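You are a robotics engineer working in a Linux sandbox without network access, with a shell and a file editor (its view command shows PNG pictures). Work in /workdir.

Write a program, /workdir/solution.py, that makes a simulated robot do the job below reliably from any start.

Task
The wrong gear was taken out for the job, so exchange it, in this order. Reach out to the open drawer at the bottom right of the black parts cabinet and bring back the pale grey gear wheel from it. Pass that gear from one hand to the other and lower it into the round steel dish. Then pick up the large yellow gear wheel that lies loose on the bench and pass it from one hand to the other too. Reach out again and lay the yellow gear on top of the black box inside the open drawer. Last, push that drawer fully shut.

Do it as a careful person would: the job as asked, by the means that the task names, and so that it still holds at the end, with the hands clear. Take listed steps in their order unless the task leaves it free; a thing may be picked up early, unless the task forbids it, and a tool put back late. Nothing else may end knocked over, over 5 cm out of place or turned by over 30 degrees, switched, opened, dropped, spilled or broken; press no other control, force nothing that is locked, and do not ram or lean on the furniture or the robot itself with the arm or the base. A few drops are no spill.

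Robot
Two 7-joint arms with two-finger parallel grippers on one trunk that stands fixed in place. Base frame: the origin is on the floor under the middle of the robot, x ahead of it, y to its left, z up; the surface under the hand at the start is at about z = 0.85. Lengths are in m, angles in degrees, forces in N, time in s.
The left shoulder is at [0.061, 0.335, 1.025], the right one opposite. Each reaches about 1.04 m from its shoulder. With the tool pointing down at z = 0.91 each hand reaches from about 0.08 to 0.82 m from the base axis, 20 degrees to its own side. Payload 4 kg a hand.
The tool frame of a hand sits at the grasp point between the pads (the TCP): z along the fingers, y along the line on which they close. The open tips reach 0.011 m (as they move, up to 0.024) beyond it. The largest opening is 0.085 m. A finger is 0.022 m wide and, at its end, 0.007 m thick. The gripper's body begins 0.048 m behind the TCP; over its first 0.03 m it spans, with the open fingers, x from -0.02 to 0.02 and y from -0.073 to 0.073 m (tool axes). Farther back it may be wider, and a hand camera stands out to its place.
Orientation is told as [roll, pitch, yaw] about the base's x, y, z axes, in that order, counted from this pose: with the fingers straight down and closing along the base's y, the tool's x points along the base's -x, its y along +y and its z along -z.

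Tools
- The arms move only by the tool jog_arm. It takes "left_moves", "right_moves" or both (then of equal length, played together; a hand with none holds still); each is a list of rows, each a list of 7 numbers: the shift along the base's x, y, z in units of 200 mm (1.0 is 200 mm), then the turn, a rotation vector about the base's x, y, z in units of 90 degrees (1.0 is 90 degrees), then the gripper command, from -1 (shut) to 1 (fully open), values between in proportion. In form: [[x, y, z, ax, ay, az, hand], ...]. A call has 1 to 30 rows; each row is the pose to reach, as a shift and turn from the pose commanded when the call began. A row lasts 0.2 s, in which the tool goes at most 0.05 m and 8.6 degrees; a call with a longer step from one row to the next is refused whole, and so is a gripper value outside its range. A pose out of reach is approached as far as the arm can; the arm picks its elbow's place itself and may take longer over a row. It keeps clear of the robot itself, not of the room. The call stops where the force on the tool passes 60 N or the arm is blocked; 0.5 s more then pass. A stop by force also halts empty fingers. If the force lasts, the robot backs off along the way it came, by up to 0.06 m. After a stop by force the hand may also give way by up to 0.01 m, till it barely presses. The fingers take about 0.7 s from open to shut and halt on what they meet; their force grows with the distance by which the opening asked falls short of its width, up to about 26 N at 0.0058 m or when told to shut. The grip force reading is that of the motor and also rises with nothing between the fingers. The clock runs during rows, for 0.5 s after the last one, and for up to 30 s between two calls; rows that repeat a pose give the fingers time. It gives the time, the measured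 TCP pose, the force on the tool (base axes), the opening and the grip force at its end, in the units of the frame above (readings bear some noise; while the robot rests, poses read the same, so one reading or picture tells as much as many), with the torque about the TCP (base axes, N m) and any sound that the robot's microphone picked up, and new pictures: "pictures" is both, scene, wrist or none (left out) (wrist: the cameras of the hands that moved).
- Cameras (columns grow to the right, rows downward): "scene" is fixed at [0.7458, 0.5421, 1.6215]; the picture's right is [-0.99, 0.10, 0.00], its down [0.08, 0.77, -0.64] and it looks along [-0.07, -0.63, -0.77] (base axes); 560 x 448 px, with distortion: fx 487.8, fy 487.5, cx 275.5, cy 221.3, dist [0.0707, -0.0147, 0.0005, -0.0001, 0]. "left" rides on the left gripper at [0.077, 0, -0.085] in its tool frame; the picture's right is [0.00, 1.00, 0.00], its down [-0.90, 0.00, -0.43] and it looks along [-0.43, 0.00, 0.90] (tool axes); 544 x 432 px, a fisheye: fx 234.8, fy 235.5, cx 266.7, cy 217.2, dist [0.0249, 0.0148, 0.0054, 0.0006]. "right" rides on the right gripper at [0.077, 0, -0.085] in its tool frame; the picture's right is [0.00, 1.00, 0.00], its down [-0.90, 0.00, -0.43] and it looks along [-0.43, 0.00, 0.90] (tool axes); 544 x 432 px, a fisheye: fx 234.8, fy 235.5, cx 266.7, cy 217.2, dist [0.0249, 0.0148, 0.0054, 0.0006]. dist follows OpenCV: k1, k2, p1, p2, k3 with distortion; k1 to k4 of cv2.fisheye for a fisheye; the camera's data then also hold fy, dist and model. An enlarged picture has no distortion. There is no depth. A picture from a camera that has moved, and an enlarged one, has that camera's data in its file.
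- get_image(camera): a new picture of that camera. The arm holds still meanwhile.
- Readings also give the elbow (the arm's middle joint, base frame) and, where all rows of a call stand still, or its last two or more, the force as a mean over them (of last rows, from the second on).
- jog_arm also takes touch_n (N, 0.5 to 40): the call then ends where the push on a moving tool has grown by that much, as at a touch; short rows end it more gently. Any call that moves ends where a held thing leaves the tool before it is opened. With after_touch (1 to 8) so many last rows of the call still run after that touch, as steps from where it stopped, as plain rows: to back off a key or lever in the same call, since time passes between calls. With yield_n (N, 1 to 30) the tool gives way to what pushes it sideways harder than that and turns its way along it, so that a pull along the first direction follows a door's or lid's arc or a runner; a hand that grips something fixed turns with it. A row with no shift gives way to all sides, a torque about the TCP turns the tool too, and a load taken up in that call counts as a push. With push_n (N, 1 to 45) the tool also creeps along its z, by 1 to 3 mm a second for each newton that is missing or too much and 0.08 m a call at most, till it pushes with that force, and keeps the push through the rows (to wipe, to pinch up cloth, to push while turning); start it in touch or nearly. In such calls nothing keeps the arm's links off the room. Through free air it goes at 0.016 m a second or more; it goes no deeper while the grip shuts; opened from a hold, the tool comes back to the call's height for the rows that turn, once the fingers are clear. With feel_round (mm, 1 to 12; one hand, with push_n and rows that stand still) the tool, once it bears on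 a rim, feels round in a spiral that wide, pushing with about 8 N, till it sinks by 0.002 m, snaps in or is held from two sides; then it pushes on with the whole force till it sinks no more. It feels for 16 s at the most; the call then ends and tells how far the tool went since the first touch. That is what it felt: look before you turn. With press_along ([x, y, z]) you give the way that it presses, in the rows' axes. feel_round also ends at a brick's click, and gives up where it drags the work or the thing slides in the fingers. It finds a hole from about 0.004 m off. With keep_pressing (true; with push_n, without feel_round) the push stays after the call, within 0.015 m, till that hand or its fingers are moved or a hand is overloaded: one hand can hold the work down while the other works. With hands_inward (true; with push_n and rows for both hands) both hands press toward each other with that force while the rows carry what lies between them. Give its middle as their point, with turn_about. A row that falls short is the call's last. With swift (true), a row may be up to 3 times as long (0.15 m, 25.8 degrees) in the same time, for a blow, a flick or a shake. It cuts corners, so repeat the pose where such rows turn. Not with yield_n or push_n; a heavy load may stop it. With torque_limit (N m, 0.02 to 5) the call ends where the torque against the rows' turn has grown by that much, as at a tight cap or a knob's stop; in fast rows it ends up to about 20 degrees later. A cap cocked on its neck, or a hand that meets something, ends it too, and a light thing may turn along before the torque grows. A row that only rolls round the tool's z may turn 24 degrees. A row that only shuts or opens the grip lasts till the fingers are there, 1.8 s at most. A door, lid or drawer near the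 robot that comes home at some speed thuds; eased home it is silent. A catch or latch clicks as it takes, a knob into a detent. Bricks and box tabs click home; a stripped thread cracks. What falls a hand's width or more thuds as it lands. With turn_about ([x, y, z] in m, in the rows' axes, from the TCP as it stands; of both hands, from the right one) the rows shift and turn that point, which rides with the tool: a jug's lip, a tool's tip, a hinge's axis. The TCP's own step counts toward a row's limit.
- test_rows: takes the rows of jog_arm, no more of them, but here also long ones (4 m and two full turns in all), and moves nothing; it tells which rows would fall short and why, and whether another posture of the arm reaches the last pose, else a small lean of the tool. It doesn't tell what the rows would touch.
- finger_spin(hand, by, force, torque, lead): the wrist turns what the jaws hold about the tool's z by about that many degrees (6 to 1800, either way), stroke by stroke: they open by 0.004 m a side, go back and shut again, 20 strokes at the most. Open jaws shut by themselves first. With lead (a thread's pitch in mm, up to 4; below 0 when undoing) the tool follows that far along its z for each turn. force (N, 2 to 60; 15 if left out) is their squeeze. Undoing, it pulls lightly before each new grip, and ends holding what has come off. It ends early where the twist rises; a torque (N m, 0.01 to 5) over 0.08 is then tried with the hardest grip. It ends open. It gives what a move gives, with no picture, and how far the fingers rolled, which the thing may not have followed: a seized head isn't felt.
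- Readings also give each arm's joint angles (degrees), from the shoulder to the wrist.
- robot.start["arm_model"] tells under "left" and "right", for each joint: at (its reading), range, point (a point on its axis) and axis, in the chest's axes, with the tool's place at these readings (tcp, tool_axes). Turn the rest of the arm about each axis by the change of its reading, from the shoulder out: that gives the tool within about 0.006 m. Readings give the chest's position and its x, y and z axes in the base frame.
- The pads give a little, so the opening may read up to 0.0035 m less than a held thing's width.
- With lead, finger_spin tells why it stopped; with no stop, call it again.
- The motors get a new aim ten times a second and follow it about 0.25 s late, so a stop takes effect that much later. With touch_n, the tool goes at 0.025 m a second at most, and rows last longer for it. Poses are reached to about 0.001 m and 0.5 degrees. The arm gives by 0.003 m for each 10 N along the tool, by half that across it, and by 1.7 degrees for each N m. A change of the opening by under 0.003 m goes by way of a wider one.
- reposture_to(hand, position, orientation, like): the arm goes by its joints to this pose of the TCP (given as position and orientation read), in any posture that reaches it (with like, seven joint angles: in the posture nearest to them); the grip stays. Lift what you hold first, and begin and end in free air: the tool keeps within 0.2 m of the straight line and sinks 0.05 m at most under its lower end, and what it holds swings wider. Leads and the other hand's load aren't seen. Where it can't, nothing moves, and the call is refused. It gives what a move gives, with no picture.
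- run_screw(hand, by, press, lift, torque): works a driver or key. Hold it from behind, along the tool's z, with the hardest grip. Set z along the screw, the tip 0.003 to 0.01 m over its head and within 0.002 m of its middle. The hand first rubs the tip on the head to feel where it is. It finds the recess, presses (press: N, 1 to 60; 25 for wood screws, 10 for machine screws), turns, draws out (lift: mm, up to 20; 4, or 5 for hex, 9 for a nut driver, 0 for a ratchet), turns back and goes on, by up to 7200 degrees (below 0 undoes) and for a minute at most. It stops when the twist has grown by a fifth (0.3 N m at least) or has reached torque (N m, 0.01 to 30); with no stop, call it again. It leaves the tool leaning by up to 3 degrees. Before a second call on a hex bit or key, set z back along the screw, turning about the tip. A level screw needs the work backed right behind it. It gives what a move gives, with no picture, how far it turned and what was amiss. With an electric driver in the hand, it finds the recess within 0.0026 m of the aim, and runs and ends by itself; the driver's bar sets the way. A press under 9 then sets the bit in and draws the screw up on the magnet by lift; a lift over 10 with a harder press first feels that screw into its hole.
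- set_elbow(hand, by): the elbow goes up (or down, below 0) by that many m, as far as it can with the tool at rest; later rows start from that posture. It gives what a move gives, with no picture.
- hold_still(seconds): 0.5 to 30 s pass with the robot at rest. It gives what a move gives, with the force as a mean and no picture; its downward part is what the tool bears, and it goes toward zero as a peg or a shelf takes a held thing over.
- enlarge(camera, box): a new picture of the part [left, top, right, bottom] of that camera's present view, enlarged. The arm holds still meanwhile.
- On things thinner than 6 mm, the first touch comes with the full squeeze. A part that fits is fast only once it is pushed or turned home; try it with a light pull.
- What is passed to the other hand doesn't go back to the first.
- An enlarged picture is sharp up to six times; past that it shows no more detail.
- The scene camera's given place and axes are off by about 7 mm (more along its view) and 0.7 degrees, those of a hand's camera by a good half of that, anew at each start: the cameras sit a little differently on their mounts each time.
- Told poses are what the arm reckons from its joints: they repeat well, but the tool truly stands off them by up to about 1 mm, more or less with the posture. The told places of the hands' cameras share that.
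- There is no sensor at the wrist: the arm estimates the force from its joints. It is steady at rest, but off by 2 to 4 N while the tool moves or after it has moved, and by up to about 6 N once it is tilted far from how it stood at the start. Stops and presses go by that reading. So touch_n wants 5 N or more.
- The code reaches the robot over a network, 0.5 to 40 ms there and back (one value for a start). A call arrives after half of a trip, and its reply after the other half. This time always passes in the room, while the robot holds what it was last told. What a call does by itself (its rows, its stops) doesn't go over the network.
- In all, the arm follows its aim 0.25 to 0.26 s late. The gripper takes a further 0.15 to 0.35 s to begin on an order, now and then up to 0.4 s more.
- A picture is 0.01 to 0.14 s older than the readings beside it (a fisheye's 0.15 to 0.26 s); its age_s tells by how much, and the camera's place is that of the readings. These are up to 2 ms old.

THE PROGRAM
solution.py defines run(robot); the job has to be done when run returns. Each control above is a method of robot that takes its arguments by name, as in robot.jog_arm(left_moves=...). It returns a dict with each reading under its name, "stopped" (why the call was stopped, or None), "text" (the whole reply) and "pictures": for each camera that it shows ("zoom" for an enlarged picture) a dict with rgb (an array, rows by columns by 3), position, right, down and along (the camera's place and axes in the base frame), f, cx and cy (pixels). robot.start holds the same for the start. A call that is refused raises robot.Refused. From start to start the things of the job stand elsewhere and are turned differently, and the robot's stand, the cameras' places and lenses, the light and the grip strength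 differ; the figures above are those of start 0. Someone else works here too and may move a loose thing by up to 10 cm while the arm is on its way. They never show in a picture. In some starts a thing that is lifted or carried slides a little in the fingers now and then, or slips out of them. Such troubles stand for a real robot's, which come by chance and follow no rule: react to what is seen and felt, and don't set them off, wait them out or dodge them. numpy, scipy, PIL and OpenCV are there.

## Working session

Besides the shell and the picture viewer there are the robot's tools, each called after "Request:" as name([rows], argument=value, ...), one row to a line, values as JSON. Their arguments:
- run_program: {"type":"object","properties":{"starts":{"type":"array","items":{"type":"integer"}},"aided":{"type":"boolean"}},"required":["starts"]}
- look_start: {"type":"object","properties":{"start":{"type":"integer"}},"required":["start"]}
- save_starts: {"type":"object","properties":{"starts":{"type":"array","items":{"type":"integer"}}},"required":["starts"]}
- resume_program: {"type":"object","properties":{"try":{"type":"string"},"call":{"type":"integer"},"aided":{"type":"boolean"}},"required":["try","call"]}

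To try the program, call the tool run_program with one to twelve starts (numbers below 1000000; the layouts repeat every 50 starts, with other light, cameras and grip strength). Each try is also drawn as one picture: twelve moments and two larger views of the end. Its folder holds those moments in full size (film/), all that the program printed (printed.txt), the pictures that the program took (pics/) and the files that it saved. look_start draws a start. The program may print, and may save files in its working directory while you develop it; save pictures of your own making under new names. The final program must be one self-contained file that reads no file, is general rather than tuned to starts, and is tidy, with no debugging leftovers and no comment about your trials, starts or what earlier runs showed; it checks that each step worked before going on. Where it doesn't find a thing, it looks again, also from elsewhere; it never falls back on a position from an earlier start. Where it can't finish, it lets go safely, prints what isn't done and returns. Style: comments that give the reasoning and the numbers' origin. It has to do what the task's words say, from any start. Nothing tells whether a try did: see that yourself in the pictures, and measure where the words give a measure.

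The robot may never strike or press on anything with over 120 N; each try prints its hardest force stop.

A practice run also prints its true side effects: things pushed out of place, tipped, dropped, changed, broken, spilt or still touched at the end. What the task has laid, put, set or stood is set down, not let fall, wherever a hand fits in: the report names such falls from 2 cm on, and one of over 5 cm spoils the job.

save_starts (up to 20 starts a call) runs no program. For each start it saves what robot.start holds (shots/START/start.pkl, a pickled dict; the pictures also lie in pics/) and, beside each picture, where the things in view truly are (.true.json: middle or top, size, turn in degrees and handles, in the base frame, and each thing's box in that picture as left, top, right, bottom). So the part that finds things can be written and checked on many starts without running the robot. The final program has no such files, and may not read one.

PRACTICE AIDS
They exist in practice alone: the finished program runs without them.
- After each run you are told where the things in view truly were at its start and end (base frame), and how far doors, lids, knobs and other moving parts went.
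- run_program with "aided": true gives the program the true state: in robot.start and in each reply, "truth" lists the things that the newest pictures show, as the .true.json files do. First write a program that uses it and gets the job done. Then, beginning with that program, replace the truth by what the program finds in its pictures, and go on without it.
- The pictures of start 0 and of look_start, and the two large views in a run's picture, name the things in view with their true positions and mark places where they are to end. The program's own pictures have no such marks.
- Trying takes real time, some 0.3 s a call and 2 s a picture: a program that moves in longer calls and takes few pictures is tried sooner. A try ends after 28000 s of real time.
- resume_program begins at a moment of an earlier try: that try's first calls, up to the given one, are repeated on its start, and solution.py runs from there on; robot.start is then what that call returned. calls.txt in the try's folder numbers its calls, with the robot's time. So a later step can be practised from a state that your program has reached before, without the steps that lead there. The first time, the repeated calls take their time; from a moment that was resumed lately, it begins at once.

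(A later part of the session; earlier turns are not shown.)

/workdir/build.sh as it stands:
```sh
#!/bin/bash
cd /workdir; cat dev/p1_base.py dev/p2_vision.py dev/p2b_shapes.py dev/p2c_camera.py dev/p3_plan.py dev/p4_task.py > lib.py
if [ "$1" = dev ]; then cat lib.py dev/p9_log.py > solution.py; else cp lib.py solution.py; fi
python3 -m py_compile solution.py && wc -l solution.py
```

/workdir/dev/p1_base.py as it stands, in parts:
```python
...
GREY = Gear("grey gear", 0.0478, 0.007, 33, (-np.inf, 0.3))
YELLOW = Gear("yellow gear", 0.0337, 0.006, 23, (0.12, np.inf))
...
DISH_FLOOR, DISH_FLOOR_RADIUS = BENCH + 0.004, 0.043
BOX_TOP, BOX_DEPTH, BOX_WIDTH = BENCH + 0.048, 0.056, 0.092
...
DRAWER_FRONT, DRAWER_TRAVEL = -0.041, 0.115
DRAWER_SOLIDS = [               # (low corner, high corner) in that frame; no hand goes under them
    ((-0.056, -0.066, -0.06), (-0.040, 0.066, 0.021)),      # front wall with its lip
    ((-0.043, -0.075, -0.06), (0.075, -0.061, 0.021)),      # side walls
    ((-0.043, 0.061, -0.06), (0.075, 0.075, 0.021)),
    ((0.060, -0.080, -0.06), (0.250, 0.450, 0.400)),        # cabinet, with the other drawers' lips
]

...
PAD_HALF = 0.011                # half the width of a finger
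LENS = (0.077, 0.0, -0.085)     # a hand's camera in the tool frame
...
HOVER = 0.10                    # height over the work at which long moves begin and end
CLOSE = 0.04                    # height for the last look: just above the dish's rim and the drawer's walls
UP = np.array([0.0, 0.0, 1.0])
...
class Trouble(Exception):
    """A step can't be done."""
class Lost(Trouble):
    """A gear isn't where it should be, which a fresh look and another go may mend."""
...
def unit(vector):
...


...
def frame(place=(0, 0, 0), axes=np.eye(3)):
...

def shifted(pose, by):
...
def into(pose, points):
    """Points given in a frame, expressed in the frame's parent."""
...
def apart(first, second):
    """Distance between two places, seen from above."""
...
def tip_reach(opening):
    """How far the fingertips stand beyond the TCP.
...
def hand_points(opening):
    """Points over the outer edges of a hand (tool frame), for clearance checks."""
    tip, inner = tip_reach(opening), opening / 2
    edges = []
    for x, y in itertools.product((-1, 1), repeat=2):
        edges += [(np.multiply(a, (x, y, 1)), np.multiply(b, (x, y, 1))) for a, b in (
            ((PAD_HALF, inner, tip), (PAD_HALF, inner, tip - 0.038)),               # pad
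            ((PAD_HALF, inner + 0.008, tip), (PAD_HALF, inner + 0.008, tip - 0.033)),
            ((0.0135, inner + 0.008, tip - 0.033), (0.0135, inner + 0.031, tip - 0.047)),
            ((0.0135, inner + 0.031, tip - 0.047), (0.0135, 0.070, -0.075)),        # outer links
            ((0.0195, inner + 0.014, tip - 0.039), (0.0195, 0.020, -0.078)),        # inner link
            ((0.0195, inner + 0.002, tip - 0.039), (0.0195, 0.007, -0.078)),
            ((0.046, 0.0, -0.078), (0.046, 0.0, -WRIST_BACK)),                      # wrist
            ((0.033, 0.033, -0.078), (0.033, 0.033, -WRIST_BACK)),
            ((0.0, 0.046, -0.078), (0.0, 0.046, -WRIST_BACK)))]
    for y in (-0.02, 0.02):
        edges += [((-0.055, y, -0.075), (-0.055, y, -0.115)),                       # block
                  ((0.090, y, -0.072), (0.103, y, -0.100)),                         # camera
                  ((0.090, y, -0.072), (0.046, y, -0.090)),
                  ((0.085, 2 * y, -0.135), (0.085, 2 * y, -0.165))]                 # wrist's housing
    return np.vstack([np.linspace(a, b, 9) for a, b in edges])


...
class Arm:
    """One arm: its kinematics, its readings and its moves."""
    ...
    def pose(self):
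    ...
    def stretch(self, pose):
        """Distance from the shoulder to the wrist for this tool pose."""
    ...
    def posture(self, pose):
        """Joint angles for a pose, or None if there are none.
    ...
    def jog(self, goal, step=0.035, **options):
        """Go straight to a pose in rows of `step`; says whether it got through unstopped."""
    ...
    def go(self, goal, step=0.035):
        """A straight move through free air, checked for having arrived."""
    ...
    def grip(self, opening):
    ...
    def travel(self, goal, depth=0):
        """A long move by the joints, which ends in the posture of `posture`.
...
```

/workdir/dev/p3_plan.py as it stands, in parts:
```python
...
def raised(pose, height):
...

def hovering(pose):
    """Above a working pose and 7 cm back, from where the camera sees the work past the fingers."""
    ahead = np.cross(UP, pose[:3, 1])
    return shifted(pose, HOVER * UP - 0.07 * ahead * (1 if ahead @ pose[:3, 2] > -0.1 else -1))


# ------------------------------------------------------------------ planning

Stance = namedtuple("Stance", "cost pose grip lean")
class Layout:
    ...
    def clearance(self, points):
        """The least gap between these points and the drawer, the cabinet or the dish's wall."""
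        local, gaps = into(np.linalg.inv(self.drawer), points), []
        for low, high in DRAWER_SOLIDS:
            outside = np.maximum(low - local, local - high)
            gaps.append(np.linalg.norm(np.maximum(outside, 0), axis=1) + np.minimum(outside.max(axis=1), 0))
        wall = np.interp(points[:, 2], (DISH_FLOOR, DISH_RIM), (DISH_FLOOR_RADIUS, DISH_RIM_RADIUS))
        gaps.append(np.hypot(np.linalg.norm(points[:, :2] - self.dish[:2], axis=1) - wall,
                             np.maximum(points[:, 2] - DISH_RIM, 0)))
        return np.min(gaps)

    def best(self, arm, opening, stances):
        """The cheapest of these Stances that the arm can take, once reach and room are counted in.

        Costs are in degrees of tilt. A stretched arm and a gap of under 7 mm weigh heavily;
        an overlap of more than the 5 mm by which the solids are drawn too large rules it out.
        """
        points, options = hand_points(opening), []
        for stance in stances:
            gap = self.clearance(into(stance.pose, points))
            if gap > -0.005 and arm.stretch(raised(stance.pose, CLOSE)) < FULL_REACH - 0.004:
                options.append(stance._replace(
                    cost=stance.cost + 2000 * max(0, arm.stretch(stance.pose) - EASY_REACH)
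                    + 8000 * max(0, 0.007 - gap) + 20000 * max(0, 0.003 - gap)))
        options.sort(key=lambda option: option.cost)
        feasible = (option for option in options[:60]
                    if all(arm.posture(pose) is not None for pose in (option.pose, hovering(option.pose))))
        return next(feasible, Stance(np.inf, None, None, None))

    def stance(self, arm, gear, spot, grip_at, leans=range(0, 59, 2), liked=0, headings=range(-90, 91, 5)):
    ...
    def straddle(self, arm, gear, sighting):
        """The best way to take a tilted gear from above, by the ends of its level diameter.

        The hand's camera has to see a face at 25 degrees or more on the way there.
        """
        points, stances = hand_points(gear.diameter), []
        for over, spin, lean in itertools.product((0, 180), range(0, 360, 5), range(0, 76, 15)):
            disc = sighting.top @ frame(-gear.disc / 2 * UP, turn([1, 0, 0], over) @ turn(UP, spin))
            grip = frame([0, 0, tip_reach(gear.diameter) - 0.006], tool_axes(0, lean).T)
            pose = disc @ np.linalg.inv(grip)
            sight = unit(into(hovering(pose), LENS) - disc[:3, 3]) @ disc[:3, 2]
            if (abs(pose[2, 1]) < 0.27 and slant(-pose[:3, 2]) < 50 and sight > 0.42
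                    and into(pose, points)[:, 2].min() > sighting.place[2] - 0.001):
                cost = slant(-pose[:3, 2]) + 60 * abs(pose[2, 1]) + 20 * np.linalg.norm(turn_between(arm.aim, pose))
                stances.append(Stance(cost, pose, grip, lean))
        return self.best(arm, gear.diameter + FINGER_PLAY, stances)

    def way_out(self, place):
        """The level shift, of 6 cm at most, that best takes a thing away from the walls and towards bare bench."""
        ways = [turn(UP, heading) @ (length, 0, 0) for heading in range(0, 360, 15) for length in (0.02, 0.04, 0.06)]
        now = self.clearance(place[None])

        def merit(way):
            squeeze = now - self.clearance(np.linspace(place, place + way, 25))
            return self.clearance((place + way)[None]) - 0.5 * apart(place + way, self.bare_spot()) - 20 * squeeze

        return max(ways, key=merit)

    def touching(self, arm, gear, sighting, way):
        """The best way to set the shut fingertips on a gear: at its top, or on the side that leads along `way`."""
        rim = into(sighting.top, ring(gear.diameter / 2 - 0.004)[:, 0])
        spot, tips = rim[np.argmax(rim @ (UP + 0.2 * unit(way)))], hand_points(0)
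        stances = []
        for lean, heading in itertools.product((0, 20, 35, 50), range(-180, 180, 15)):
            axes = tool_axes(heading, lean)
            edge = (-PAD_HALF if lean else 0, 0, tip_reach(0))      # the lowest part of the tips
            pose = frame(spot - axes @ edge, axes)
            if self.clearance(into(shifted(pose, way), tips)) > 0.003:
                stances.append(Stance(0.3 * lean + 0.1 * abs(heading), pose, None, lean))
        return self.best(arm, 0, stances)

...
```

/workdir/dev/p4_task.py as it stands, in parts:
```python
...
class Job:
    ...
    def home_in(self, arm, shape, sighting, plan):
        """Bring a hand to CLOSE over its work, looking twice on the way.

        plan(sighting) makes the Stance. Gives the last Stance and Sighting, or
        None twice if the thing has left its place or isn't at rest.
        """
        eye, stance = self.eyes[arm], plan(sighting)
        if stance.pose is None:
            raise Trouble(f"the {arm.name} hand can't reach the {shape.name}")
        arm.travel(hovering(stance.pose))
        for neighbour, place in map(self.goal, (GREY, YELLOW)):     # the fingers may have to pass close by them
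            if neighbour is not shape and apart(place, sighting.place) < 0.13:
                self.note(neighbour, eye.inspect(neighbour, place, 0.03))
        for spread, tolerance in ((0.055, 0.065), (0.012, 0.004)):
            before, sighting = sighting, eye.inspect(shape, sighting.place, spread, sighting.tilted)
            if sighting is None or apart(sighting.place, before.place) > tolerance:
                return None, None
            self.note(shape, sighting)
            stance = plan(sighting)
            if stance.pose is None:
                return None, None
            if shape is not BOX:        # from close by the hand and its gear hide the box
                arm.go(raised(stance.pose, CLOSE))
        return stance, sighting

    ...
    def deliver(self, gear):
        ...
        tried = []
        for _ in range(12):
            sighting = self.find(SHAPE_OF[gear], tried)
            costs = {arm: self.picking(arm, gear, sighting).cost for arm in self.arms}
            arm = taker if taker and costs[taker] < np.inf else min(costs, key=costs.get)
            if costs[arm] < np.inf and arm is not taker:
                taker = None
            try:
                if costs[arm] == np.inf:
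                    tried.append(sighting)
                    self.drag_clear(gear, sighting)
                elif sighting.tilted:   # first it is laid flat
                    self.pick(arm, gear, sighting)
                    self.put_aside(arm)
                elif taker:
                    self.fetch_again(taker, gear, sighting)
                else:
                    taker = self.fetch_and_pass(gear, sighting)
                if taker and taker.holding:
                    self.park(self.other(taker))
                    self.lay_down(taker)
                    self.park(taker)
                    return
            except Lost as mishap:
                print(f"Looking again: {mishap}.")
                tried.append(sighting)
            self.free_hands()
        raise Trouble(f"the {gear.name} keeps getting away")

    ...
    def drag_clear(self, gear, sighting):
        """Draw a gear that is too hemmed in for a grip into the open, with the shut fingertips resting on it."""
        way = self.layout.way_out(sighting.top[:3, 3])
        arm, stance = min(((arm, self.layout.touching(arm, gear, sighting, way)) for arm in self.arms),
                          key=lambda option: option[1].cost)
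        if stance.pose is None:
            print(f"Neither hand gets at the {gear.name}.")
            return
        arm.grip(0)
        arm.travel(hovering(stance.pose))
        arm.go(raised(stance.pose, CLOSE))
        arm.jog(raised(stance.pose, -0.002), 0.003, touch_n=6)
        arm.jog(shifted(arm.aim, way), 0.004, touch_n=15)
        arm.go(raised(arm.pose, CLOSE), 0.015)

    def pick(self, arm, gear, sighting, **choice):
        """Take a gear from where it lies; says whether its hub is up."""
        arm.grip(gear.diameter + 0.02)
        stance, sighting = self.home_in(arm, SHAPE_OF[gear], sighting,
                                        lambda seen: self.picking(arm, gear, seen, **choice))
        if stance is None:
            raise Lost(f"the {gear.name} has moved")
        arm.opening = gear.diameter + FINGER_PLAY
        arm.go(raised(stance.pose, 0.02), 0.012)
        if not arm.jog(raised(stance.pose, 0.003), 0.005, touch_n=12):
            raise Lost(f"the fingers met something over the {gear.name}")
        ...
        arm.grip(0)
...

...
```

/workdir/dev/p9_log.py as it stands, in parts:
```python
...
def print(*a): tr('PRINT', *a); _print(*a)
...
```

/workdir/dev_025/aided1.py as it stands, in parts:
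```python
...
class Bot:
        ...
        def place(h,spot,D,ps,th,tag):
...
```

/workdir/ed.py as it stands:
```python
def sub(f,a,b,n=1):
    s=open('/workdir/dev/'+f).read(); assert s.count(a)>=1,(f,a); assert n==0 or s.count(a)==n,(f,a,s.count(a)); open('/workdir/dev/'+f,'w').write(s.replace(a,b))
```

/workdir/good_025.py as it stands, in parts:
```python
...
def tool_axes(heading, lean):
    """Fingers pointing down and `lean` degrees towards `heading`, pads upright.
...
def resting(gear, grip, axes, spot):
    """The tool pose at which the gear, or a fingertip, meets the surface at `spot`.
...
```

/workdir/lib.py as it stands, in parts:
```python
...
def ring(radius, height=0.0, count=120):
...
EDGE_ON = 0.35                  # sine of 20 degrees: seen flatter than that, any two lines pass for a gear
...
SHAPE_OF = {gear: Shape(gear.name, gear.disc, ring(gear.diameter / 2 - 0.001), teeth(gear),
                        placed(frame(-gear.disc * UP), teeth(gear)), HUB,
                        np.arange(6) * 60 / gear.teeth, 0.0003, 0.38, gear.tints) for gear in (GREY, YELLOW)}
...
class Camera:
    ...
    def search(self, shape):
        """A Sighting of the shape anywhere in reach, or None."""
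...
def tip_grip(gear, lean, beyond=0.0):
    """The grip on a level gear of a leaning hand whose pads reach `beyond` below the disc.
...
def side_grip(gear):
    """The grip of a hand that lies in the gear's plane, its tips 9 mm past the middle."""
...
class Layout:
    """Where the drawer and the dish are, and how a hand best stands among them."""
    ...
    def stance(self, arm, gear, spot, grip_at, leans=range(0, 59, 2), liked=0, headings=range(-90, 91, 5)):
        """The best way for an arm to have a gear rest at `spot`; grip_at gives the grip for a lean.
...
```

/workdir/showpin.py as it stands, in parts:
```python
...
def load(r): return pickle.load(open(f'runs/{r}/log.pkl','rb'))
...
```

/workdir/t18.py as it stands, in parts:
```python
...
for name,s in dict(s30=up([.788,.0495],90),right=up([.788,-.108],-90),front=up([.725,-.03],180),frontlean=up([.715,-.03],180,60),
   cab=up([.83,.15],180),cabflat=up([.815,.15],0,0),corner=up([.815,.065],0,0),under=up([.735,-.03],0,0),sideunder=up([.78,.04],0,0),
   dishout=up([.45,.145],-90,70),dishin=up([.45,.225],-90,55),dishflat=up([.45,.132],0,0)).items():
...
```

View /workdir/a.png

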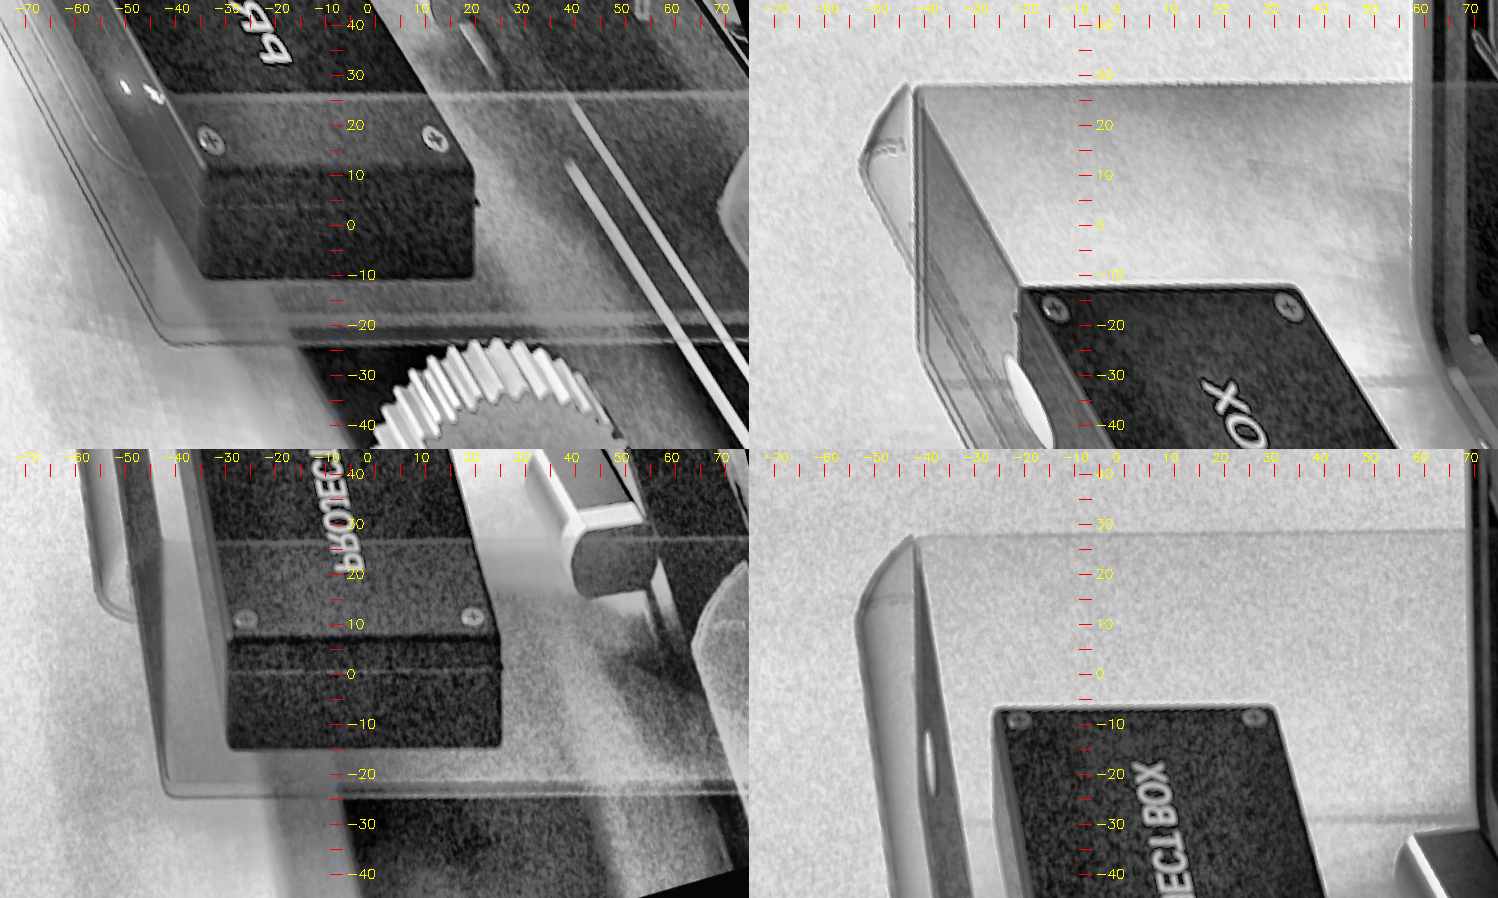

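```bash
cd /workdir && cat > t20.py <<'E'
import sys,pickle,itertools,importlib,numpy as np
M=importlib.import_module(sys.argv[1])
globals().update({k:getattr(M,k) for k in dir(M) if not k.startswith('__')})
class R: pass
r=R(); r.start=pickle.load(open('shots/0/start.pkl','rb'))
arms=[Arm(r,n,dict(r.start)) for n in ('right','left')]
TRUE=[((-0.044,-0.056,-0.03),(-0.0395,0.056,0.0275)),((-0.049,-0.056,0.01),(-0.044,0.056,0.024)),((-0.053,-0.056,0.01),(-0.049,0.056,0.018)),
 ((-0.043,-0.056,-0.03),(0.075,-0.054,0.0275)),((-0.043,0.054,-0.03),(0.075,0.056,0.0275)),((0.060,-0.08,-0.05),(0.25,0.45,0.4))]
def truegap(L,pose,op):
    P=hand_points(op); P=np.vstack([np.linspace(P[i],P[i+8],60) for i in range(0,len(P),9)])
    loc=into(np.linalg.inv(L.drawer)@pose,P); g=[]
    for lo,hi in TRUE:
        o=np.maximum(lo-loc,loc-hi); g.append((np.linalg.norm(np.maximum(o,0),axis=1)+np.minimum(o.max(1),0)).min())
    return min(g)*1000
for x,y in itertools.product((.777,.827,.877,.927),(-.079,.021)):
    L=Layout(); L.drawer=frame([x,y,BOX_TOP]); L.dish=np.array([.45,.2,DISH_FLOOR]); out=f'{x} {y:6}'
    for name,gear,spot,g,op in (('pick',GREY,[x-.004,y-.002,BOX_TOP],lambda l:tip_grip(GREY,l,0),.06),('lay',YELLOW,[x,y,BOX_TOP],lambda l:side_grip(YELLOW),.044)):
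        out+=' | '+name
        for a in arms:
            s=L.stance(a,gear,np.array(spot),g)
            out+=' --' if s.pose is None else f' {a.name[0]}:c{s.cost:3.0f} l{s.lean:2} h{np.degrees(np.arctan2(s.pose[0,1],-s.pose[1,1])):3.0f} s{a.stretch(s.pose):.3f} g{truegap(L,s.pose,op):4.1f}'
    print(out)
E
python3 t20.py good_025
```

```text
0.777 -0.079 | pick r:c 11 l22 h  0 s0.673 g 7.4 l:c 17 l34 h  0 s0.695 g 4.4 | lay r:c 67 l46 h  0 s0.564 g 3.1 l:c 67 l46 h  0 s0.652 g 3.1
0.777  0.021 | pick r:c 13 l26 h  0 s0.697 g 9.2 l:c 11 l22 h  0 s0.698 g 7.4 | lay r:c 67 l46 h  0 s0.616 g 3.1 l:c 67 l46 h  0 s0.593 g 3.1
0.827 -0.079 | pick r:c 13 l26 h  0 s0.697 g 9.2 l:c 27 l38 h-10 s0.700 g-0.1 | lay r:c 67 l46 h  0 s0.608 g 3.1 l:c 67 l46 h  0 s0.690 g 3.1
0.827  0.021 | pick r:c 18 l36 h  0 s0.692 g 3.1 l:c 16 l32 h  0 s0.692 g 5.6 | lay r:c 67 l46 h  0 s0.657 g 3.1 l:c 67 l46 h  0 s0.635 g 3.1
0.877 -0.079 | pick r:c 18 l36 h  0 s0.691 g 3.1 l:c 73 l44 h-20 s0.703 g-2.1 | lay r:c 67 l46 h  0 s0.653 g 3.1 l:c 98 l50 h-10 s0.694 g-2.1
0.877  0.021 | pick r:c 40 l40 h 10 s0.701 g-1.2 l:c 25 l38 h -5 s0.700 g-0.1 | lay r:c 67 l46 h  0 s0.698 g 3.1 l:c 67 l46 h  0 s0.678 g 3.1
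0.927 -0.079 | pick r:c 47 l42 h 10 s0.699 g-0.5 l:c209 l50 h-25 s0.718 g-2.4 | lay r:c 67 l46 h  0 s0.699 g 3.1 l:c210 l54 h-10 s0.720 g-2.2
0.927  0.021 | pick r:c108 l44 h 20 s0.720 g-2.1 l:c 79 l44 h-15 s0.708 g-2.2 | lay r:c115 l50 h 10 s0.708 g-2.1 l:c 93 l50 h  0 s0.705 g-0.1
```

```bash
cd /workdir && python3 - <<'E'
import glob,re
rows=[]
for f in sorted(glob.glob('runs/02[2-4]_*/trace.txt')):
    T=open(f).read().split('\n'); box=None; ctx=None; st=None
    for l in T:
        m=re.search(r'pin\d+ black box.*\(\[([\d.]+), ([-\d.]+)',l)
        if m and box is None: box=(float(m[1]),float(m[2]))
        if re.search(r'#\d+ (pick|lay_down)',l): ctx=l.split('#')[1].split(' ',1)[1]; n=0
        m=re.search(r'stance (\w+) cost (\d+) lean (\d+) head (-?\d+)',l)
        if m: st=m.groups()
        m=re.search(r"jog \w+ \{'touch_n': 8\} (\w+) miss \[([-\d., ]+)\]",l)
        if m and st and (('pick' in ctx and 'grey' in ctx) or ('lay' in ctx and int(st[2])>42)):
            rows.append((ctx[:4],int(st[2]),int(st[3]),box,float(m[2].split(',')[2]),f[5:-10]))
import collections
for k in ('pick','lay_'):
    d=collections.defaultdict(list)
    for r in rows:
        if r[0]==k: d[(r[1],abs(r[2]))].append(r[4])
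    for kk in sorted(d): print(k,kk,d[kk])
E
```

```text
pick (0, 0) [2.5, 2.3]
pick (22, 0) [1.5, 2.7, 1.9, 2.9, 2.1, 1.3, 2.0, 2.0]
pick (24, 0) [2.1, 1.4, 2.2, 2.1, 2.0, 1.9, 2.2, 1.8, 1.7, 2.0, 1.9]
pick (26, 0) [0.9, 1.1, 1.9]
pick (30, 0) [1.1]
pick (32, 0) [2.5]
pick (36, 15) [2.1]
pick (42, 5) [2.5]
pick (42, 10) [2.6]
pick (44, 15) [2.7, 2.5]
pick (46, 20) [1.5]
lay_ (46, 0) [3.5, 3.5, 4.0, 3.3, 4.0, 3.5, 3.5, 2.6, 3.7, 3.8, 3.8, 4.3, 3.7, 3.8, 3.6, 4.4, 4.1, 3.6, 3.9, 4.1, 3.5, 3.7, 4.1]
lay_ (48, 0) [3.4]
lay_ (48, 5) [4.2, 5.3]
lay_ (50, 5) [3.6]
```

```bash
cd /workdir && python3 - <<'E'
from ed import sub
sub('p1_base.py','''DRAWER_SOLIDS = [               # (low corner, high corner) in that frame; no hand goes under them
    ((-0.056, -0.066, -0.06), (-0.040, 0.066, 0.021)),      # front wall with its lip
    ((-0.043, -0.075, -0.06), (0.075, -0.061, 0.021)),      # side walls
    ((-0.043, 0.061, -0.06), (0.075, 0.075, 0.021)),
    ((0.060, -0.080, -0.06), (0.250, 0.450, 0.400)),        # cabinet, with the other drawers' lips
''','''DRAWER_SOLIDS = [               # (low corner, high corner) in that frame, each drawn down into the bench
    ((-0.049, -0.058, -0.1), (-0.040, 0.058, 0.026)),       # front wall
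    ((-0.055, -0.058, -0.1), (-0.040, 0.058, 0.019)),       # its lip
    ((-0.043, -0.062, -0.1), (0.075, -0.054, 0.026)),       # side walls
    ((-0.043, 0.054, -0.1), (0.075, 0.062, 0.026)),
    ((-0.055, -0.062, -0.1), (0.075, 0.062, -0.024)),       # floor
    ((0.060, -0.080, -0.1), (0.250, 0.450, 0.400)),         # cabinet, with the other drawers' lips
''')
sub('p1_base.py','''            ((PAD_HALF, inner + 0.008, tip), (PAD_HALF, inner + 0.008, tip - 0.033)),
''','''            ((PAD_HALF, inner + 0.008, tip), (PAD_HALF, inner + 0.008, tip - 0.033)),
            ((PAD_HALF, inner + 0.008, tip), (0.0, inner + 0.008, tip)),
''')
E
./build.sh dev; python3 t20.py lib
```

```text
1392 solution.py
0.777 -0.079 | pick r:c 11 l22 h  0 s0.673 g 7.4 l:c 24 l32 h  0 s0.704 g 5.6 | lay r:c 69 l42 h  0 s0.583 g 7.0 l:c 69 l42 h  0 s0.667 g 7.0
0.777  0.021 | pick r:c 13 l26 h  0 s0.697 g 9.2 l:c 11 l22 h  0 s0.698 g 7.4 | lay r:c 69 l42 h  0 s0.633 g 7.0 l:c 69 l42 h  0 s0.611 g 7.0
0.827 -0.079 | pick r:c 13 l26 h  0 s0.697 g 9.2 l:c 76 l36 h-15 s0.704 g 1.0 | lay r:c 69 l42 h  0 s0.627 g 7.0 l:c 70 l44 h  0 s0.698 g 5.0
0.827  0.021 | pick r:c 30 l34 h  0 s0.701 g 4.4 l:c 17 l32 h  0 s0.692 g 5.6 | lay r:c 69 l42 h  0 s0.674 g 7.0 l:c 69 l42 h  0 s0.653 g 7.0
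0.877 -0.079 | pick r:c 30 l34 h  0 s0.701 g 4.4 l:c176 l48 h  0 s0.717 g-2.1 | lay r:c 69 l42 h  0 s0.672 g 7.0 l:c123 l50 h  0 s0.714 g-0.1
0.877  0.021 | pick r:c103 l36 h 15 s0.717 g 1.0 l:c 63 l38 h  0 s0.707 g 1.9 | lay r:c 81 l46 h  0 s0.698 g 3.1 l:c 69 l42 h  0 s0.696 g 7.0
0.927 -0.079 | pick r:c107 l40 h  0 s0.717 g 0.5 l:c254 l56 h-25 s0.694 g-2.3 | lay r:c 81 l46 h  0 s0.699 g 3.1 l:c277 l56 h -5 s0.722 g-2.2
0.927  0.021 | pick r:c198 l54 h  0 s0.703 g-2.2 l:c157 l48 h  0 s0.707 g-2.1 | lay r:c169 l52 h  0 s0.717 g-1.5 l:c105 l50 h  0 s0.705 g-0.1
```

```bash
cd /workdir && cat > t21.py <<'E'
from good_025 import *
TRUE=[((-0.044,-0.056,-0.03),(-0.0395,0.056,0.0275)),((-0.049,-0.056,0.01),(-0.044,0.056,0.024)),((-0.053,-0.056,0.01),(-0.049,0.056,0.018)),
 ((-0.043,-0.056,-0.03),(0.075,-0.054,0.0275)),((-0.043,0.054,-0.03),(0.075,0.056,0.0275))]
for name,gear,lean,h,op in (('pick',GREY,36,15,.06),('pick',GREY,42,5,.06),('pick',GREY,42,10,.06),('pick',GREY,44,-15,.06),('pick',GREY,46,20,.06),('lay',YELLOW,48,5,.043),('lay',YELLOW,50,5,.043)):
    g=tip_grip(GREY,lean,0) if gear is GREY else side_grip(gear)
    pose=resting(gear,g,tool_axes(h,lean),np.array([-.004,-.002,0]) if gear is GREY else np.zeros(3))
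    P0=hand_points(op); P=np.vstack([np.linspace(P0[i],P0[i+8],200) for i in range(0,len(P0),9)])
    loc=into(pose,P); out=[]
    for k,(lo,hi) in enumerate(TRUE):
        ins=((loc>lo)&(loc<hi)).all(1)
        for e in set(np.nonzero(ins)[0]//200):
            m=ins&(np.arange(len(P))//200==e); i=np.argmin(np.where(m,loc[:,2],9))
            out.append((k,int(e%9),round((loc[i,2]-hi[2])*1000,1),(loc[i,:2]*1000).round().tolist()))
    print(name,lean,h,[(a,b,float(c),d) for a,b,c,d in out])
E
python3 t21.py
```

```text
pick 36 15 []
pick 42 5 [(0, 4, -2.4, [-42.0, 39.0]), (0, 5, -2.4, [-41.0, 27.0])]
pick 42 10 [(0, 2, -0.2, [-40.0, 36.0]), (0, 5, -2.4, [-43.0, 24.0])]
pick 44 -15 [(0, 2, -3.7, [-40.0, -32.0]), (1, 5, -0.1, [-46.0, -24.0])]
pick 46 20 [(0, 0, -1.4, [-40.0, 17.0]), (0, 1, -4.3, [-40.0, 26.0]), (0, 2, -4.7, [-42.0, 24.0]), (1, 2, -0.3, [-44.0, 26.0]), (1, 5, -1.3, [-48.0, 16.0]), (3, 2, -1.9, [-17.0, -54.0]), (3, 4, -4.8, [-22.0, -56.0])]
lay 48 5 [(0, 4, -0.6, [-40.0, 30.0])]
lay 50 5 [(0, 4, -2.9, [-40.0, 30.0]), (0, 5, -2.1, [-40.0, 18.0])]
```

```bash
cd /workdir && python3 - <<'E'
from ed import sub
sub('p1_base.py','''    ((-0.049, -0.058, -0.1), (-0.040, 0.058, 0.026)),       # front wall
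    ((-0.055, -0.058, -0.1), (-0.040, 0.058, 0.019)),       # its lip
    ((-0.043, -0.062, -0.1), (0.075, -0.054, 0.026)),       # side walls
    ((-0.043, 0.054, -0.1), (0.075, 0.062, 0.026)),
    ((-0.055, -0.062, -0.1), (0.075, 0.062, -0.024)),       # floor
''','''    ((-0.056, -0.060, -0.1), (-0.040, 0.060, 0.021)),       # front wall with its lip
    ((-0.043, -0.062, -0.1), (0.075, -0.054, 0.021)),       # side walls
    ((-0.043, 0.054, -0.1), (0.075, 0.062, 0.021)),
    ((-0.043, -0.062, -0.1), (0.075, 0.062, -0.024)),       # floor
''')
sub('p3_plan.py','''        """The least gap between these points and the drawer, the cabinet or the dish's wall."""
        local, gaps = into(np.linalg.inv(self.drawer), points), []
        for low, high in DRAWER_SOLIDS:
            outside = np.maximum(low - local, local - high)
            gaps.append(np.linalg.norm(np.maximum(outside, 0), axis=1) + np.minimum(outside.max(axis=1), 0))
''','''        """The least gap between these points and the drawer, the cabinet or the dish's wall.

        Inside a solid it is the depth under its top, below zero.
        """
        local, gaps = into(np.linalg.inv(self.drawer), points), []
        for low, high in DRAWER_SOLIDS:
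            distance = np.linalg.norm(local - np.clip(local, low, high), axis=1)
            gaps.append(np.where(distance > 0, distance, local[:, 2] - high[2]))
''')
sub('p3_plan.py','''def hovering(pose):
    """Above a working pose and 7 cm back, from where the camera sees the work past the fingers."""
    ahead = np.cross(UP, pose[:3, 1])
    return shifted(pose, HOVER * UP - 0.07 * ahead * (1 if ahead @ pose[:3, 2] > -0.1 else -1))


''','')
sub('p3_plan.py','''    def best(self, arm, opening, stances):
        """The cheapest of these Stances that the arm can take, once reach and room are counted in.

        Costs are in degrees of tilt. A stretched arm and a gap of under 7 mm weigh heavily;
        an overlap of more than the 5 mm by which the solids are drawn too large rules it out.
        """
''','''    def hovering(self, pose):
        """Above a working pose and 7 cm back, from where the camera sees the work past the fingers.

        At the drawer it is 12 cm, so that a held gear hangs over bare bench and not over the lip.
        """
        ahead = np.cross(UP, pose[:3, 1])
        back = 0.12 if apart(pose[:3, 3], self.drawer[:3, 3]) < 0.05 else 0.07
        return shifted(pose, HOVER * UP - back * ahead * (1 if ahead @ pose[:3, 2] > -0.1 else -1))

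    def best(self, arm, opening, stances):
        """The cheapest of these Stances that the arm can take, once reach and room are counted in.

        Costs are in degrees of tilt. A stretched arm and a gap of under 7 mm weigh heavily.
        An overlap rules a stance out, also on the slanting way down to it.
        """
''')
sub('p3_plan.py','if gap > -0.005 and','if gap > -0.001 and')
sub('p3_plan.py','''        options.sort(key=lambda option: option.cost)
        feasible = (option for option in options[:60]
                    if all(arm.posture(pose) is not None for pose in (option.pose, hovering(option.pose))))
        return next(feasible, Stance(np.inf, None, None, None))
''','''        for option in sorted(options, key=lambda option: option.cost)[:60]:
            hover = self.hovering(option.pose)
            way_down = np.linspace(into(hover, points), into(raised(option.pose, CLOSE), points), 20)
            if (self.clearance(way_down.reshape(-1, 3)) > 0
                    and arm.posture(option.pose) is not None and arm.posture(hover) is not None):
                return option
        return Stance(np.inf, None, None, None)
''')
sub('p3_plan.py','into(hovering(pose), LENS)','into(self.hovering(pose), LENS)')
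sub('p4_task.py','(hovering(','(self.layout.hovering(',0)
sub('p3_plan.py','''        now = self.clearance(place[None])

        def merit(way):
            squeeze = now - self.clearance(np.linspace(place, place + way, 25))
''','''        now = self.clearance(place[None])

        def merit(way):                 # a way that first leads nearer to a wall may well go through it
            squeeze = now - self.clearance(np.linspace(place, place + way, 25))
''')
sub('p4_task.py','''        arm.jog(raised(stance.pose, -0.002), 0.003, touch_n=6)
        arm.jog(shifted(arm.aim, way), 0.004, touch_n=15)
''','''        arm.jog(raised(stance.pose, -0.007), 0.003, touch_n=6)      # a gear that rests on its hub tips by 4 mm
        arm.jog(raised(arm.pose, -0.002))                           # the arm's give makes that 6 N
        arm.jog(shifted(arm.aim, way), 0.004, touch_n=15)
''')
E
grep -n "hovering" dev/p4_task.py; ./build.sh dev; python3 t20.py lib; python3 t18.py
```

```text
31:            arm.jog(raised(self.layout.hovering(arm.aim), -CLOSE - 0.02))
141:        arm.travel(self.layout.hovering(stance.pose))
249:        arm.travel(self.layout.hovering(stance.pose))
278:        arm.go(self.layout.hovering(stance.pose))
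364:        arm.go(self.layout.hovering(pose))
373:        arm.travel(self.layout.hovering(stance.pose))
1401 solution.py
0.777 -0.079 | pick r:c 11 l22 h  0 s0.673 g 7.4 l:c 17 l34 h  0 s0.695 g 4.4 | lay r:c 67 l46 h  0 s0.564 g 3.1 l:c 67 l46 h  0 s0.652 g 3.1
0.777  0.021 | pick r:c 13 l26 h  0 s0.697 g 9.2 l:c 11 l22 h  0 s0.698 g 7.4 | lay r:c 67 l46 h  0 s0.616 g 3.1 l:c 67 l46 h  0 s0.593 g 3.1
0.827 -0.079 | pick r:c 13 l26 h  0 s0.697 g 9.2 l:c 27 l38 h-10 s0.700 g-0.1 | lay r:c 67 l46 h  0 s0.608 g 3.1 l:c 67 l46 h  0 s0.690 g 3.1
0.827  0.021 | pick r:c 18 l36 h  0 s0.692 g 3.1 l:c 16 l32 h  0 s0.692 g 5.6 | lay r:c 67 l46 h  0 s0.657 g 3.1 l:c 67 l46 h  0 s0.635 g 3.1
0.877 -0.079 | pick r:c 18 l36 h  0 s0.691 g 3.1 l:c 73 l44 h-20 s0.703 g-2.1 | lay r:c 67 l46 h  0 s0.653 g 3.1 l:c 98 l50 h-10 s0.694 g-2.1
0.877  0.021 | pick r:c 40 l40 h 10 s0.701 g-1.2 l:c 25 l38 h -5 s0.700 g-0.1 | lay r:c 67 l46 h  0 s0.698 g 3.1 l:c 67 l46 h  0 s0.678 g 3.1
0.927 -0.079 | pick r:c 47 l42 h 10 s0.699 g-0.5 l:c209 l50 h-25 s0.718 g-2.4 | lay r:c 67 l46 h  0 s0.699 g 3.1 l:c210 l54 h-10 s0.720 g-2.2
0.927  0.021 | pick r:c108 l44 h 20 s0.720 g-2.1 l:c 79 l44 h-15 s0.708 g-2.2 | lay r:c115 l50 h 10 s0.708 g-2.1 l:c 93 l50 h  0 s0.705 g-0.1
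s30 [ inf 182.] way [-0.03   0.052  0.   ] [(42, 35, 0), (35, 35, -15)] 0.2
right [123.  inf] way [-0.03  -0.052  0.   ] [(31, 35, 15), (71, 35, 0)] 0.2
front [inf inf] way [-0.06  0.    0.  ] [None, None] 0.2
frontlean [inf inf] way [-0.06  0.    0.  ] [None, None] 0.2
cab [inf inf] way [-0.058 -0.016  0.   ] [None, None] 0.2
cabflat [26. 21.] way [-0.058 -0.016  0.   ] [(15, 50, 0), (10, 35, 0)] 0.6
corner [inf inf] way [-0.052  0.03   0.   ] [(31, 50, -15), (18, 50, -30)] 0.6
under [inf inf] way [-0.06  0.    0.  ] [None, None] 0.5
sideunder [inf inf] way [-0.03   0.052  0.   ] [(60, 50, -30), (20, 50, -45)] 0.5
dishout [118. 118.] way [ 0.03  -0.052  0.   ] [(0, 0, 0), (0, 0, 0)] 0.2
dishin [156. 146.] way [-0.   -0.02  0.  ] [(6, 20, 0), (0, 0, 0)] 0.3
dishflat [24. 24.] way [ 0.03  -0.052  0.   ] [(0, 0, 0), (0, 0, 0)] 0.6
```

```bash
cd /workdir && python3 - <<'E'
from ed import sub
sub('p3_plan.py','''        rim = into(sighting.top, ring(gear.diameter / 2 - 0.004)[:, 0])
        spot, tips = rim[np.argmax(rim @ (UP + 0.2 * unit(way)))], hand_points(0)
        stances = []
        for lean, heading in itertools.product((0, 20, 35, 50), range(-180, 180, 15)):
            axes = tool_axes(heading, lean)
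            edge = (-PAD_HALF if lean else 0, 0, tip_reach(0))      # the lowest part of the tips
            pose = frame(spot - axes @ edge, axes)
            if self.clearance(into(shifted(pose, way), tips)) > 0.003:
                stances.append(Stance(0.3 * lean + 0.1 * abs(heading), pose, None, lean))
''','''        rim = into(sighting.top, ring(gear.diameter / 2 - 0.003)[:, 0])
        spot, points, stances = rim[np.argmax(rim @ (UP + 0.2 * unit(way)))], hand_points(0), []
        for lean, heading in itertools.product((0, 20, 40, 58), range(-180, 180, 15)):
            axes = tool_axes(heading, lean)
            edge = (-PAD_HALF if lean else 0, 0, tip_reach(0))      # the lowest part of the tips
            pose = frame(spot - axes @ edge, axes)
            sight = unit(into(raised(pose, CLOSE), LENS) - sighting.top[:3, 3]) @ sighting.top[:3, 2]
            if sight > EDGE_ON and self.clearance(into(shifted(pose, way), points)) > 0.003:
                stances.append(Stance(0.3 * lean + 0.1 * abs(heading), pose, None, lean))
''')
sub('p3_plan.py','''        back = 0.12 if apart(pose[:3, 3], self.drawer[:3, 3]) < 0.05 else 0.07
''','''        back = 0.12 if self.drawer is not None and apart(pose[:3, 3], self.drawer[:3, 3]) < 0.05 else 0.07
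''')
sub('p4_task.py','''        arm, stance = min(((arm, self.layout.touching(arm, gear, sighting, way)) for arm in self.arms),
                          key=lambda option: option[1].cost)
        if stance.pose is None:
            print(f"Neither hand gets at the {gear.name}.")
            return
        arm.grip(0)
        arm.travel(self.layout.hovering(stance.pose))
        arm.go(raised(stance.pose, CLOSE))
''','''        arm = min(self.arms, key=lambda arm: self.layout.touching(arm, gear, sighting, way).cost)
        arm.grip(0)
        stance, _ = self.home_in(arm, SHAPE_OF[gear], sighting, lambda seen: self.layout.touching(arm, gear, seen, way))
        if stance is None:
            raise Lost(f"the {gear.name} isn't where it was seen")
''')
sub('p4_task.py','''            raise Lost(f"the {gear.name} has moved")''','''            raise Lost(f"the {gear.name} isn't where it was seen")''')
sub('p4_task.py','''            raise Trouble(f"the {arm.name} hand can't reach the {shape.name}")
        arm.travel''','''            raise Lost(f"the {arm.name} hand finds no way to the {shape.name}")
        arm.travel''')
sub('p4_task.py','''                    tried.append(sighting)
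                    self.drag_clear(gear, sighting)
''','''                    self.drag_clear(gear, sighting)
''')
sub('p4_task.py','''            try:
                if costs[arm] == np.inf:
''','''            tried.append(sighting)
            try:
                if costs[arm] == np.inf:
''')
sub('p4_task.py','''                print(f"Looking again: {mishap}.")
                tried.append(sighting)
''','''                print(f"Looking again: {mishap}.")
''')
E
sed -n '/def deliver/,/keeps getting/p' dev/p4_task.py; ./build.sh dev; sed -i 's/under=up(\[.735,-.03\],0,0)/under=up([.725,-.03],0,0)/' t18.py; python3 t18.py
```

```text
    def deliver(self, gear):
        """Pick a gear up, pass it over and lay it in its place; after a mishap, go on from where it lies."""
        taker = None                    # once it is passed, only this hand touches it, as long as it can reach it
        tried = []
        for _ in range(12):
            sighting = self.find(SHAPE_OF[gear], tried)
            costs = {arm: self.picking(arm, gear, sighting).cost for arm in self.arms}
            arm = taker if taker and costs[taker] < np.inf else min(costs, key=costs.get)
            if costs[arm] < np.inf and arm is not taker:
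                taker = None
            tried.append(sighting)
            try:
                if costs[arm] == np.inf:
                    self.drag_clear(gear, sighting)
                elif sighting.tilted:   # first it is laid flat
                    self.pick(arm, gear, sighting)
                    self.put_aside(arm)
                elif taker:
                    self.fetch_again(taker, gear, sighting)
                else:
                    taker = self.fetch_and_pass(gear, sighting)
                if taker and taker.holding:
                    self.park(self.other(taker))
                    self.lay_down(taker)
                    self.park(taker)
                    return
            except Lost as mishap:
                print(f"Looking again: {mishap}.")
            self.free_hands()
        raise Trouble(f"the {gear.name} keeps getting away")
1397 solution.py
s30 [ inf 182.] way [-0.03   0.052  0.   ] [None, None] 0.2
right [123.  inf] way [-0.03  -0.052  0.   ] [None, None] 0.2
front [inf inf] way [-0.06  0.    0.  ] [None, None] 0.2
frontlean [inf inf] way [-0.06  0.    0.  ] [None, None] 0.2
cab [inf inf] way [-0.058 -0.016  0.   ] [None, None] 0.2
cabflat [26. 21.] way [-0.058 -0.016  0.   ] [(14, 40, 15), (12, 40, 0)] 0.6
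corner [inf inf] way [-0.052  0.03   0.   ] [(37, 58, -15), (15, 40, -30)] 0.5
under [inf inf] way [-0.06  0.    0.  ] [(31, 58, 0), (31, 58, 0)] 0.6
sideunder [inf inf] way [-0.03   0.052  0.   ] [(39, 58, -30), (16, 40, -45)] 0.6
dishout [118. 118.] way [ 0.03  -0.052  0.   ] [(2, 0, -15), (2, 0, -15)] 0.2
dishin [156. 146.] way [-0.   -0.02  0.  ] [(6, 20, 0), (0, 0, 0)] 0.2
dishflat [24. 24.] way [ 0.03  -0.052  0.   ] [(0, 0, 0), (0, 0, 0)] 0.6
```

```bash
cd /workdir && cat > dev/f_old.py <<'E'

# dev: the former hover over the lip, to get the same fall again
_hv = Layout.hovering
def hovering(self, pose):
    d = self.drawer; self.drawer = None
    try: return _hv(self, pose)
    finally: self.drawer = d
Layout.hovering = hovering
E
./build.sh dev && cat dev/f_old.py >> solution.py
```

```text
1397 solution.py
```

Request:
run_program(starts=[30,35], aided=true)

```text
start 30: the program ran to its end; ended at 443 s after 263 calls; force stops 0; side effects: none; picture: runs/027_start30/film.png
truly, at the start (base frame, m): large gear wheel middle [0.773, -0.031, 0.903], turned -90.0 degrees; parts dish middle [0.267, 0.376, 0.867], turned 81.0 degrees; large gear wheel middle [0.656, -0.091, 0.855], turned -128.0 degrees; project box middle [0.777, -0.029, 0.886], turned -90.0 degrees; bottom-row far-right drawer middle [0.803, -0.029, 0.889], slid to 0.115 (shut 0.0, open 0.118); sweep button middle [0.487, 0.508, 0.883], slid to -0.0 (shut 0.0, open 0.003); battery pack middle [0.541, 0.512, 0.896], turned -90.0 degrees; relay middle [0.86, -0.07, 1.11], turned -90.0 degrees; servo tester switch middle [0.487, 0.544, 0.882], turned to -12.0 degrees (shut -12.0, open 12.0); servo horn middle [0.549, 0.578, 0.921], turned to -0.0 degrees (shut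 -92.0, open 92.0); servo tester middle [0.515, 0.55, 0.884], turned -90.0 degrees
truly, at the end (base frame, m): large gear wheel middle [0.268, 0.376, 0.859], turned 9.0 degrees; parts dish middle [0.267, 0.376, 0.867], turned 81.0 degrees; large gear wheel middle [0.89, -0.029, 0.903], turned -165.0 degrees; project box middle [0.892, -0.029, 0.886], turned -90.0 degrees; bottom-row far-right drawer middle [0.918, -0.029, 0.889], slid to 0.0 (shut 0.0, open 0.118); servo tester switch middle [0.487, 0.544, 0.882], turned to -12.0 degrees (shut -12.0, open 12.0); servo angle dial middle [0.491, 0.588, 0.889], turned to -0.0 degrees (shut -90.0, open 90.0); sweep button middle [0.487, 0.508, 0.883], slid to -0.0 (shut 0.0, open 0.003); servo tester middle [0.515, 0.55, 0.884], turned -90.0 degrees; servo horn middle [0.549, 0.578, 0.921], turned to -0.0 degrees (shut -92.0, open 92.0); battery pack middle [0.541, 0.512, 0.896], turned -90.0 degrees; practice board middle [0.52, 0.69, 0.858], turned -86.0 degrees; jumper wire middle [0.479, 0.751, 0.852], turned -55.0 degrees; flux brush middle [0.488, 0.825, 0.866], turned -32.0 degrees; jumper wire middle [0.52, 0.779, 0.852], turned -15.0 degrees; three-way terminal block middle [0.578, 0.715, 0.857], turned -62.0 degrees
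truly, parts that move: bottom-row far-right drawer slides from 0 (shut) to 118 (open) mm: 115 at the start, -0 to 115 on the way, 0 at the end; sweep button slides from 0 (shut) to 3 (open) mm: -0 at the start, -0 to -0 on the way, -0 at the end; servo tester switch turns from -12 (shut) to 12 (open) degrees: -12 at the start, -12 to -12 on the way, -12 at the end; servo horn turns from -92 (shut) to 92 (open) degrees: -0 at the start, -0 to -0 on the way, -0 at the end; servo angle dial turns from -90 (shut) to 90 (open) degrees: -0 at the start, -0 to -0 on the way, -0 at the end; fifth-lowest-row far-right drawer slides from 0 (shut) to 118 (open) mm: 4 at the start, 4 to 4 on the way, 4 at the end; fourth-lowest-row far-right drawer slides from 0 (shut) to 118 (open) mm: 0 at the start, 0 to 0 on the way, 0 at the end; fifth-lowest-row fourth-from-left drawer slides from 0 (shut) to 118 (open) mm: 0 at the start, 0 to 0 on the way, 0 at the end
Looking again: the yellow gear slipped from the left hand.
Looking again: the yellow gear isn't where it was seen.
The gears are exchanged and the drawer is shut.

start 35: the program ran to its end; ended at 399 s after 253 calls; force stops 0; side effects: none; picture: runs/027_start35/film.png
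truly, at the start (base frame, m): large gear wheel middle [0.873, -0.031, 0.903], turned -90.0 degrees; parts dish middle [0.351, 0.241, 0.867], turned 106.0 degrees; large gear wheel middle [0.711, -0.259, 0.855], turned 66.0 degrees; project box middle [0.877, -0.029, 0.886], turned -90.0 degrees; bottom-row far-right drawer middle [0.903, -0.029, 0.889], slid to 0.115 (shut 0.0, open 0.118)
truly, at the end (base frame, m): large gear wheel middle [0.353, 0.241, 0.859], turned -169.0 degrees; parts dish middle [0.351, 0.241, 0.867], turned 106.0 degrees; large gear wheel middle [0.998, -0.029, 0.903], turned 146.0 degrees; project box middle [0.991, -0.029, 0.886], turned -90.0 degrees; bottom-row far-right drawer middle [1.019, -0.029, 0.889], slid to 0.0 (shut 0.0, open 0.118); servo tester switch middle [0.587, 0.544, 0.882], turned to -12.0 degrees (shut -12.0, open 12.0); servo angle dial middle [0.591, 0.588, 0.889], turned to -0.0 degrees (shut -90.0, open 90.0); sweep button middle [0.587, 0.508, 0.883], slid to -0.0 (shut 0.0, open 0.003); servo tester middle [0.615, 0.55, 0.884], turned -90.0 degrees; servo horn middle [0.649, 0.578, 0.921], turned to -0.0 degrees (shut -92.0, open 92.0); battery pack middle [0.641, 0.512, 0.896], turned -90.0 degrees; practice board middle [0.62, 0.69, 0.858], turned -86.0 degrees
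truly, parts that move: bottom-row far-right drawer slides from 0 (shut) to 118 (open) mm: 115 at the start, -0 to 115 on the way, 0 at the end; sweep button slides from 0 (shut) to 3 (open) mm: -0 at the start, -0 to -0 on the way, -0 at the end; servo tester switch turns from -12 (shut) to 12 (open) degrees: -12 at the start, -12 to -12 on the way, -12 at the end; servo horn turns from -92 (shut) to 92 (open) degrees: -0 at the start, -0 to -0 on the way, -0 at the end; servo angle dial turns from -90 (shut) to 90 (open) degrees: -0 at the start, -0 to -0 on the way, -0 at the end; fourth-lowest-row far-right drawer slides from 0 (shut) to 118 (open) mm: 0 at the start, 0 to 0 on the way, 0 at the end; fifth-lowest-row far-right drawer slides from 0 (shut) to 118 (open) mm: 4 at the start, 4 to 4 on the way, 4 at the end; third-lowest-row far-right drawer slides from 0 (shut) to 118 (open) mm: 0 at the start, 0 to 0 on the way, 0 at the end
Looking again: the yellow gear slipped from the right hand.
The gears are exchanged and the drawer is shut.
```

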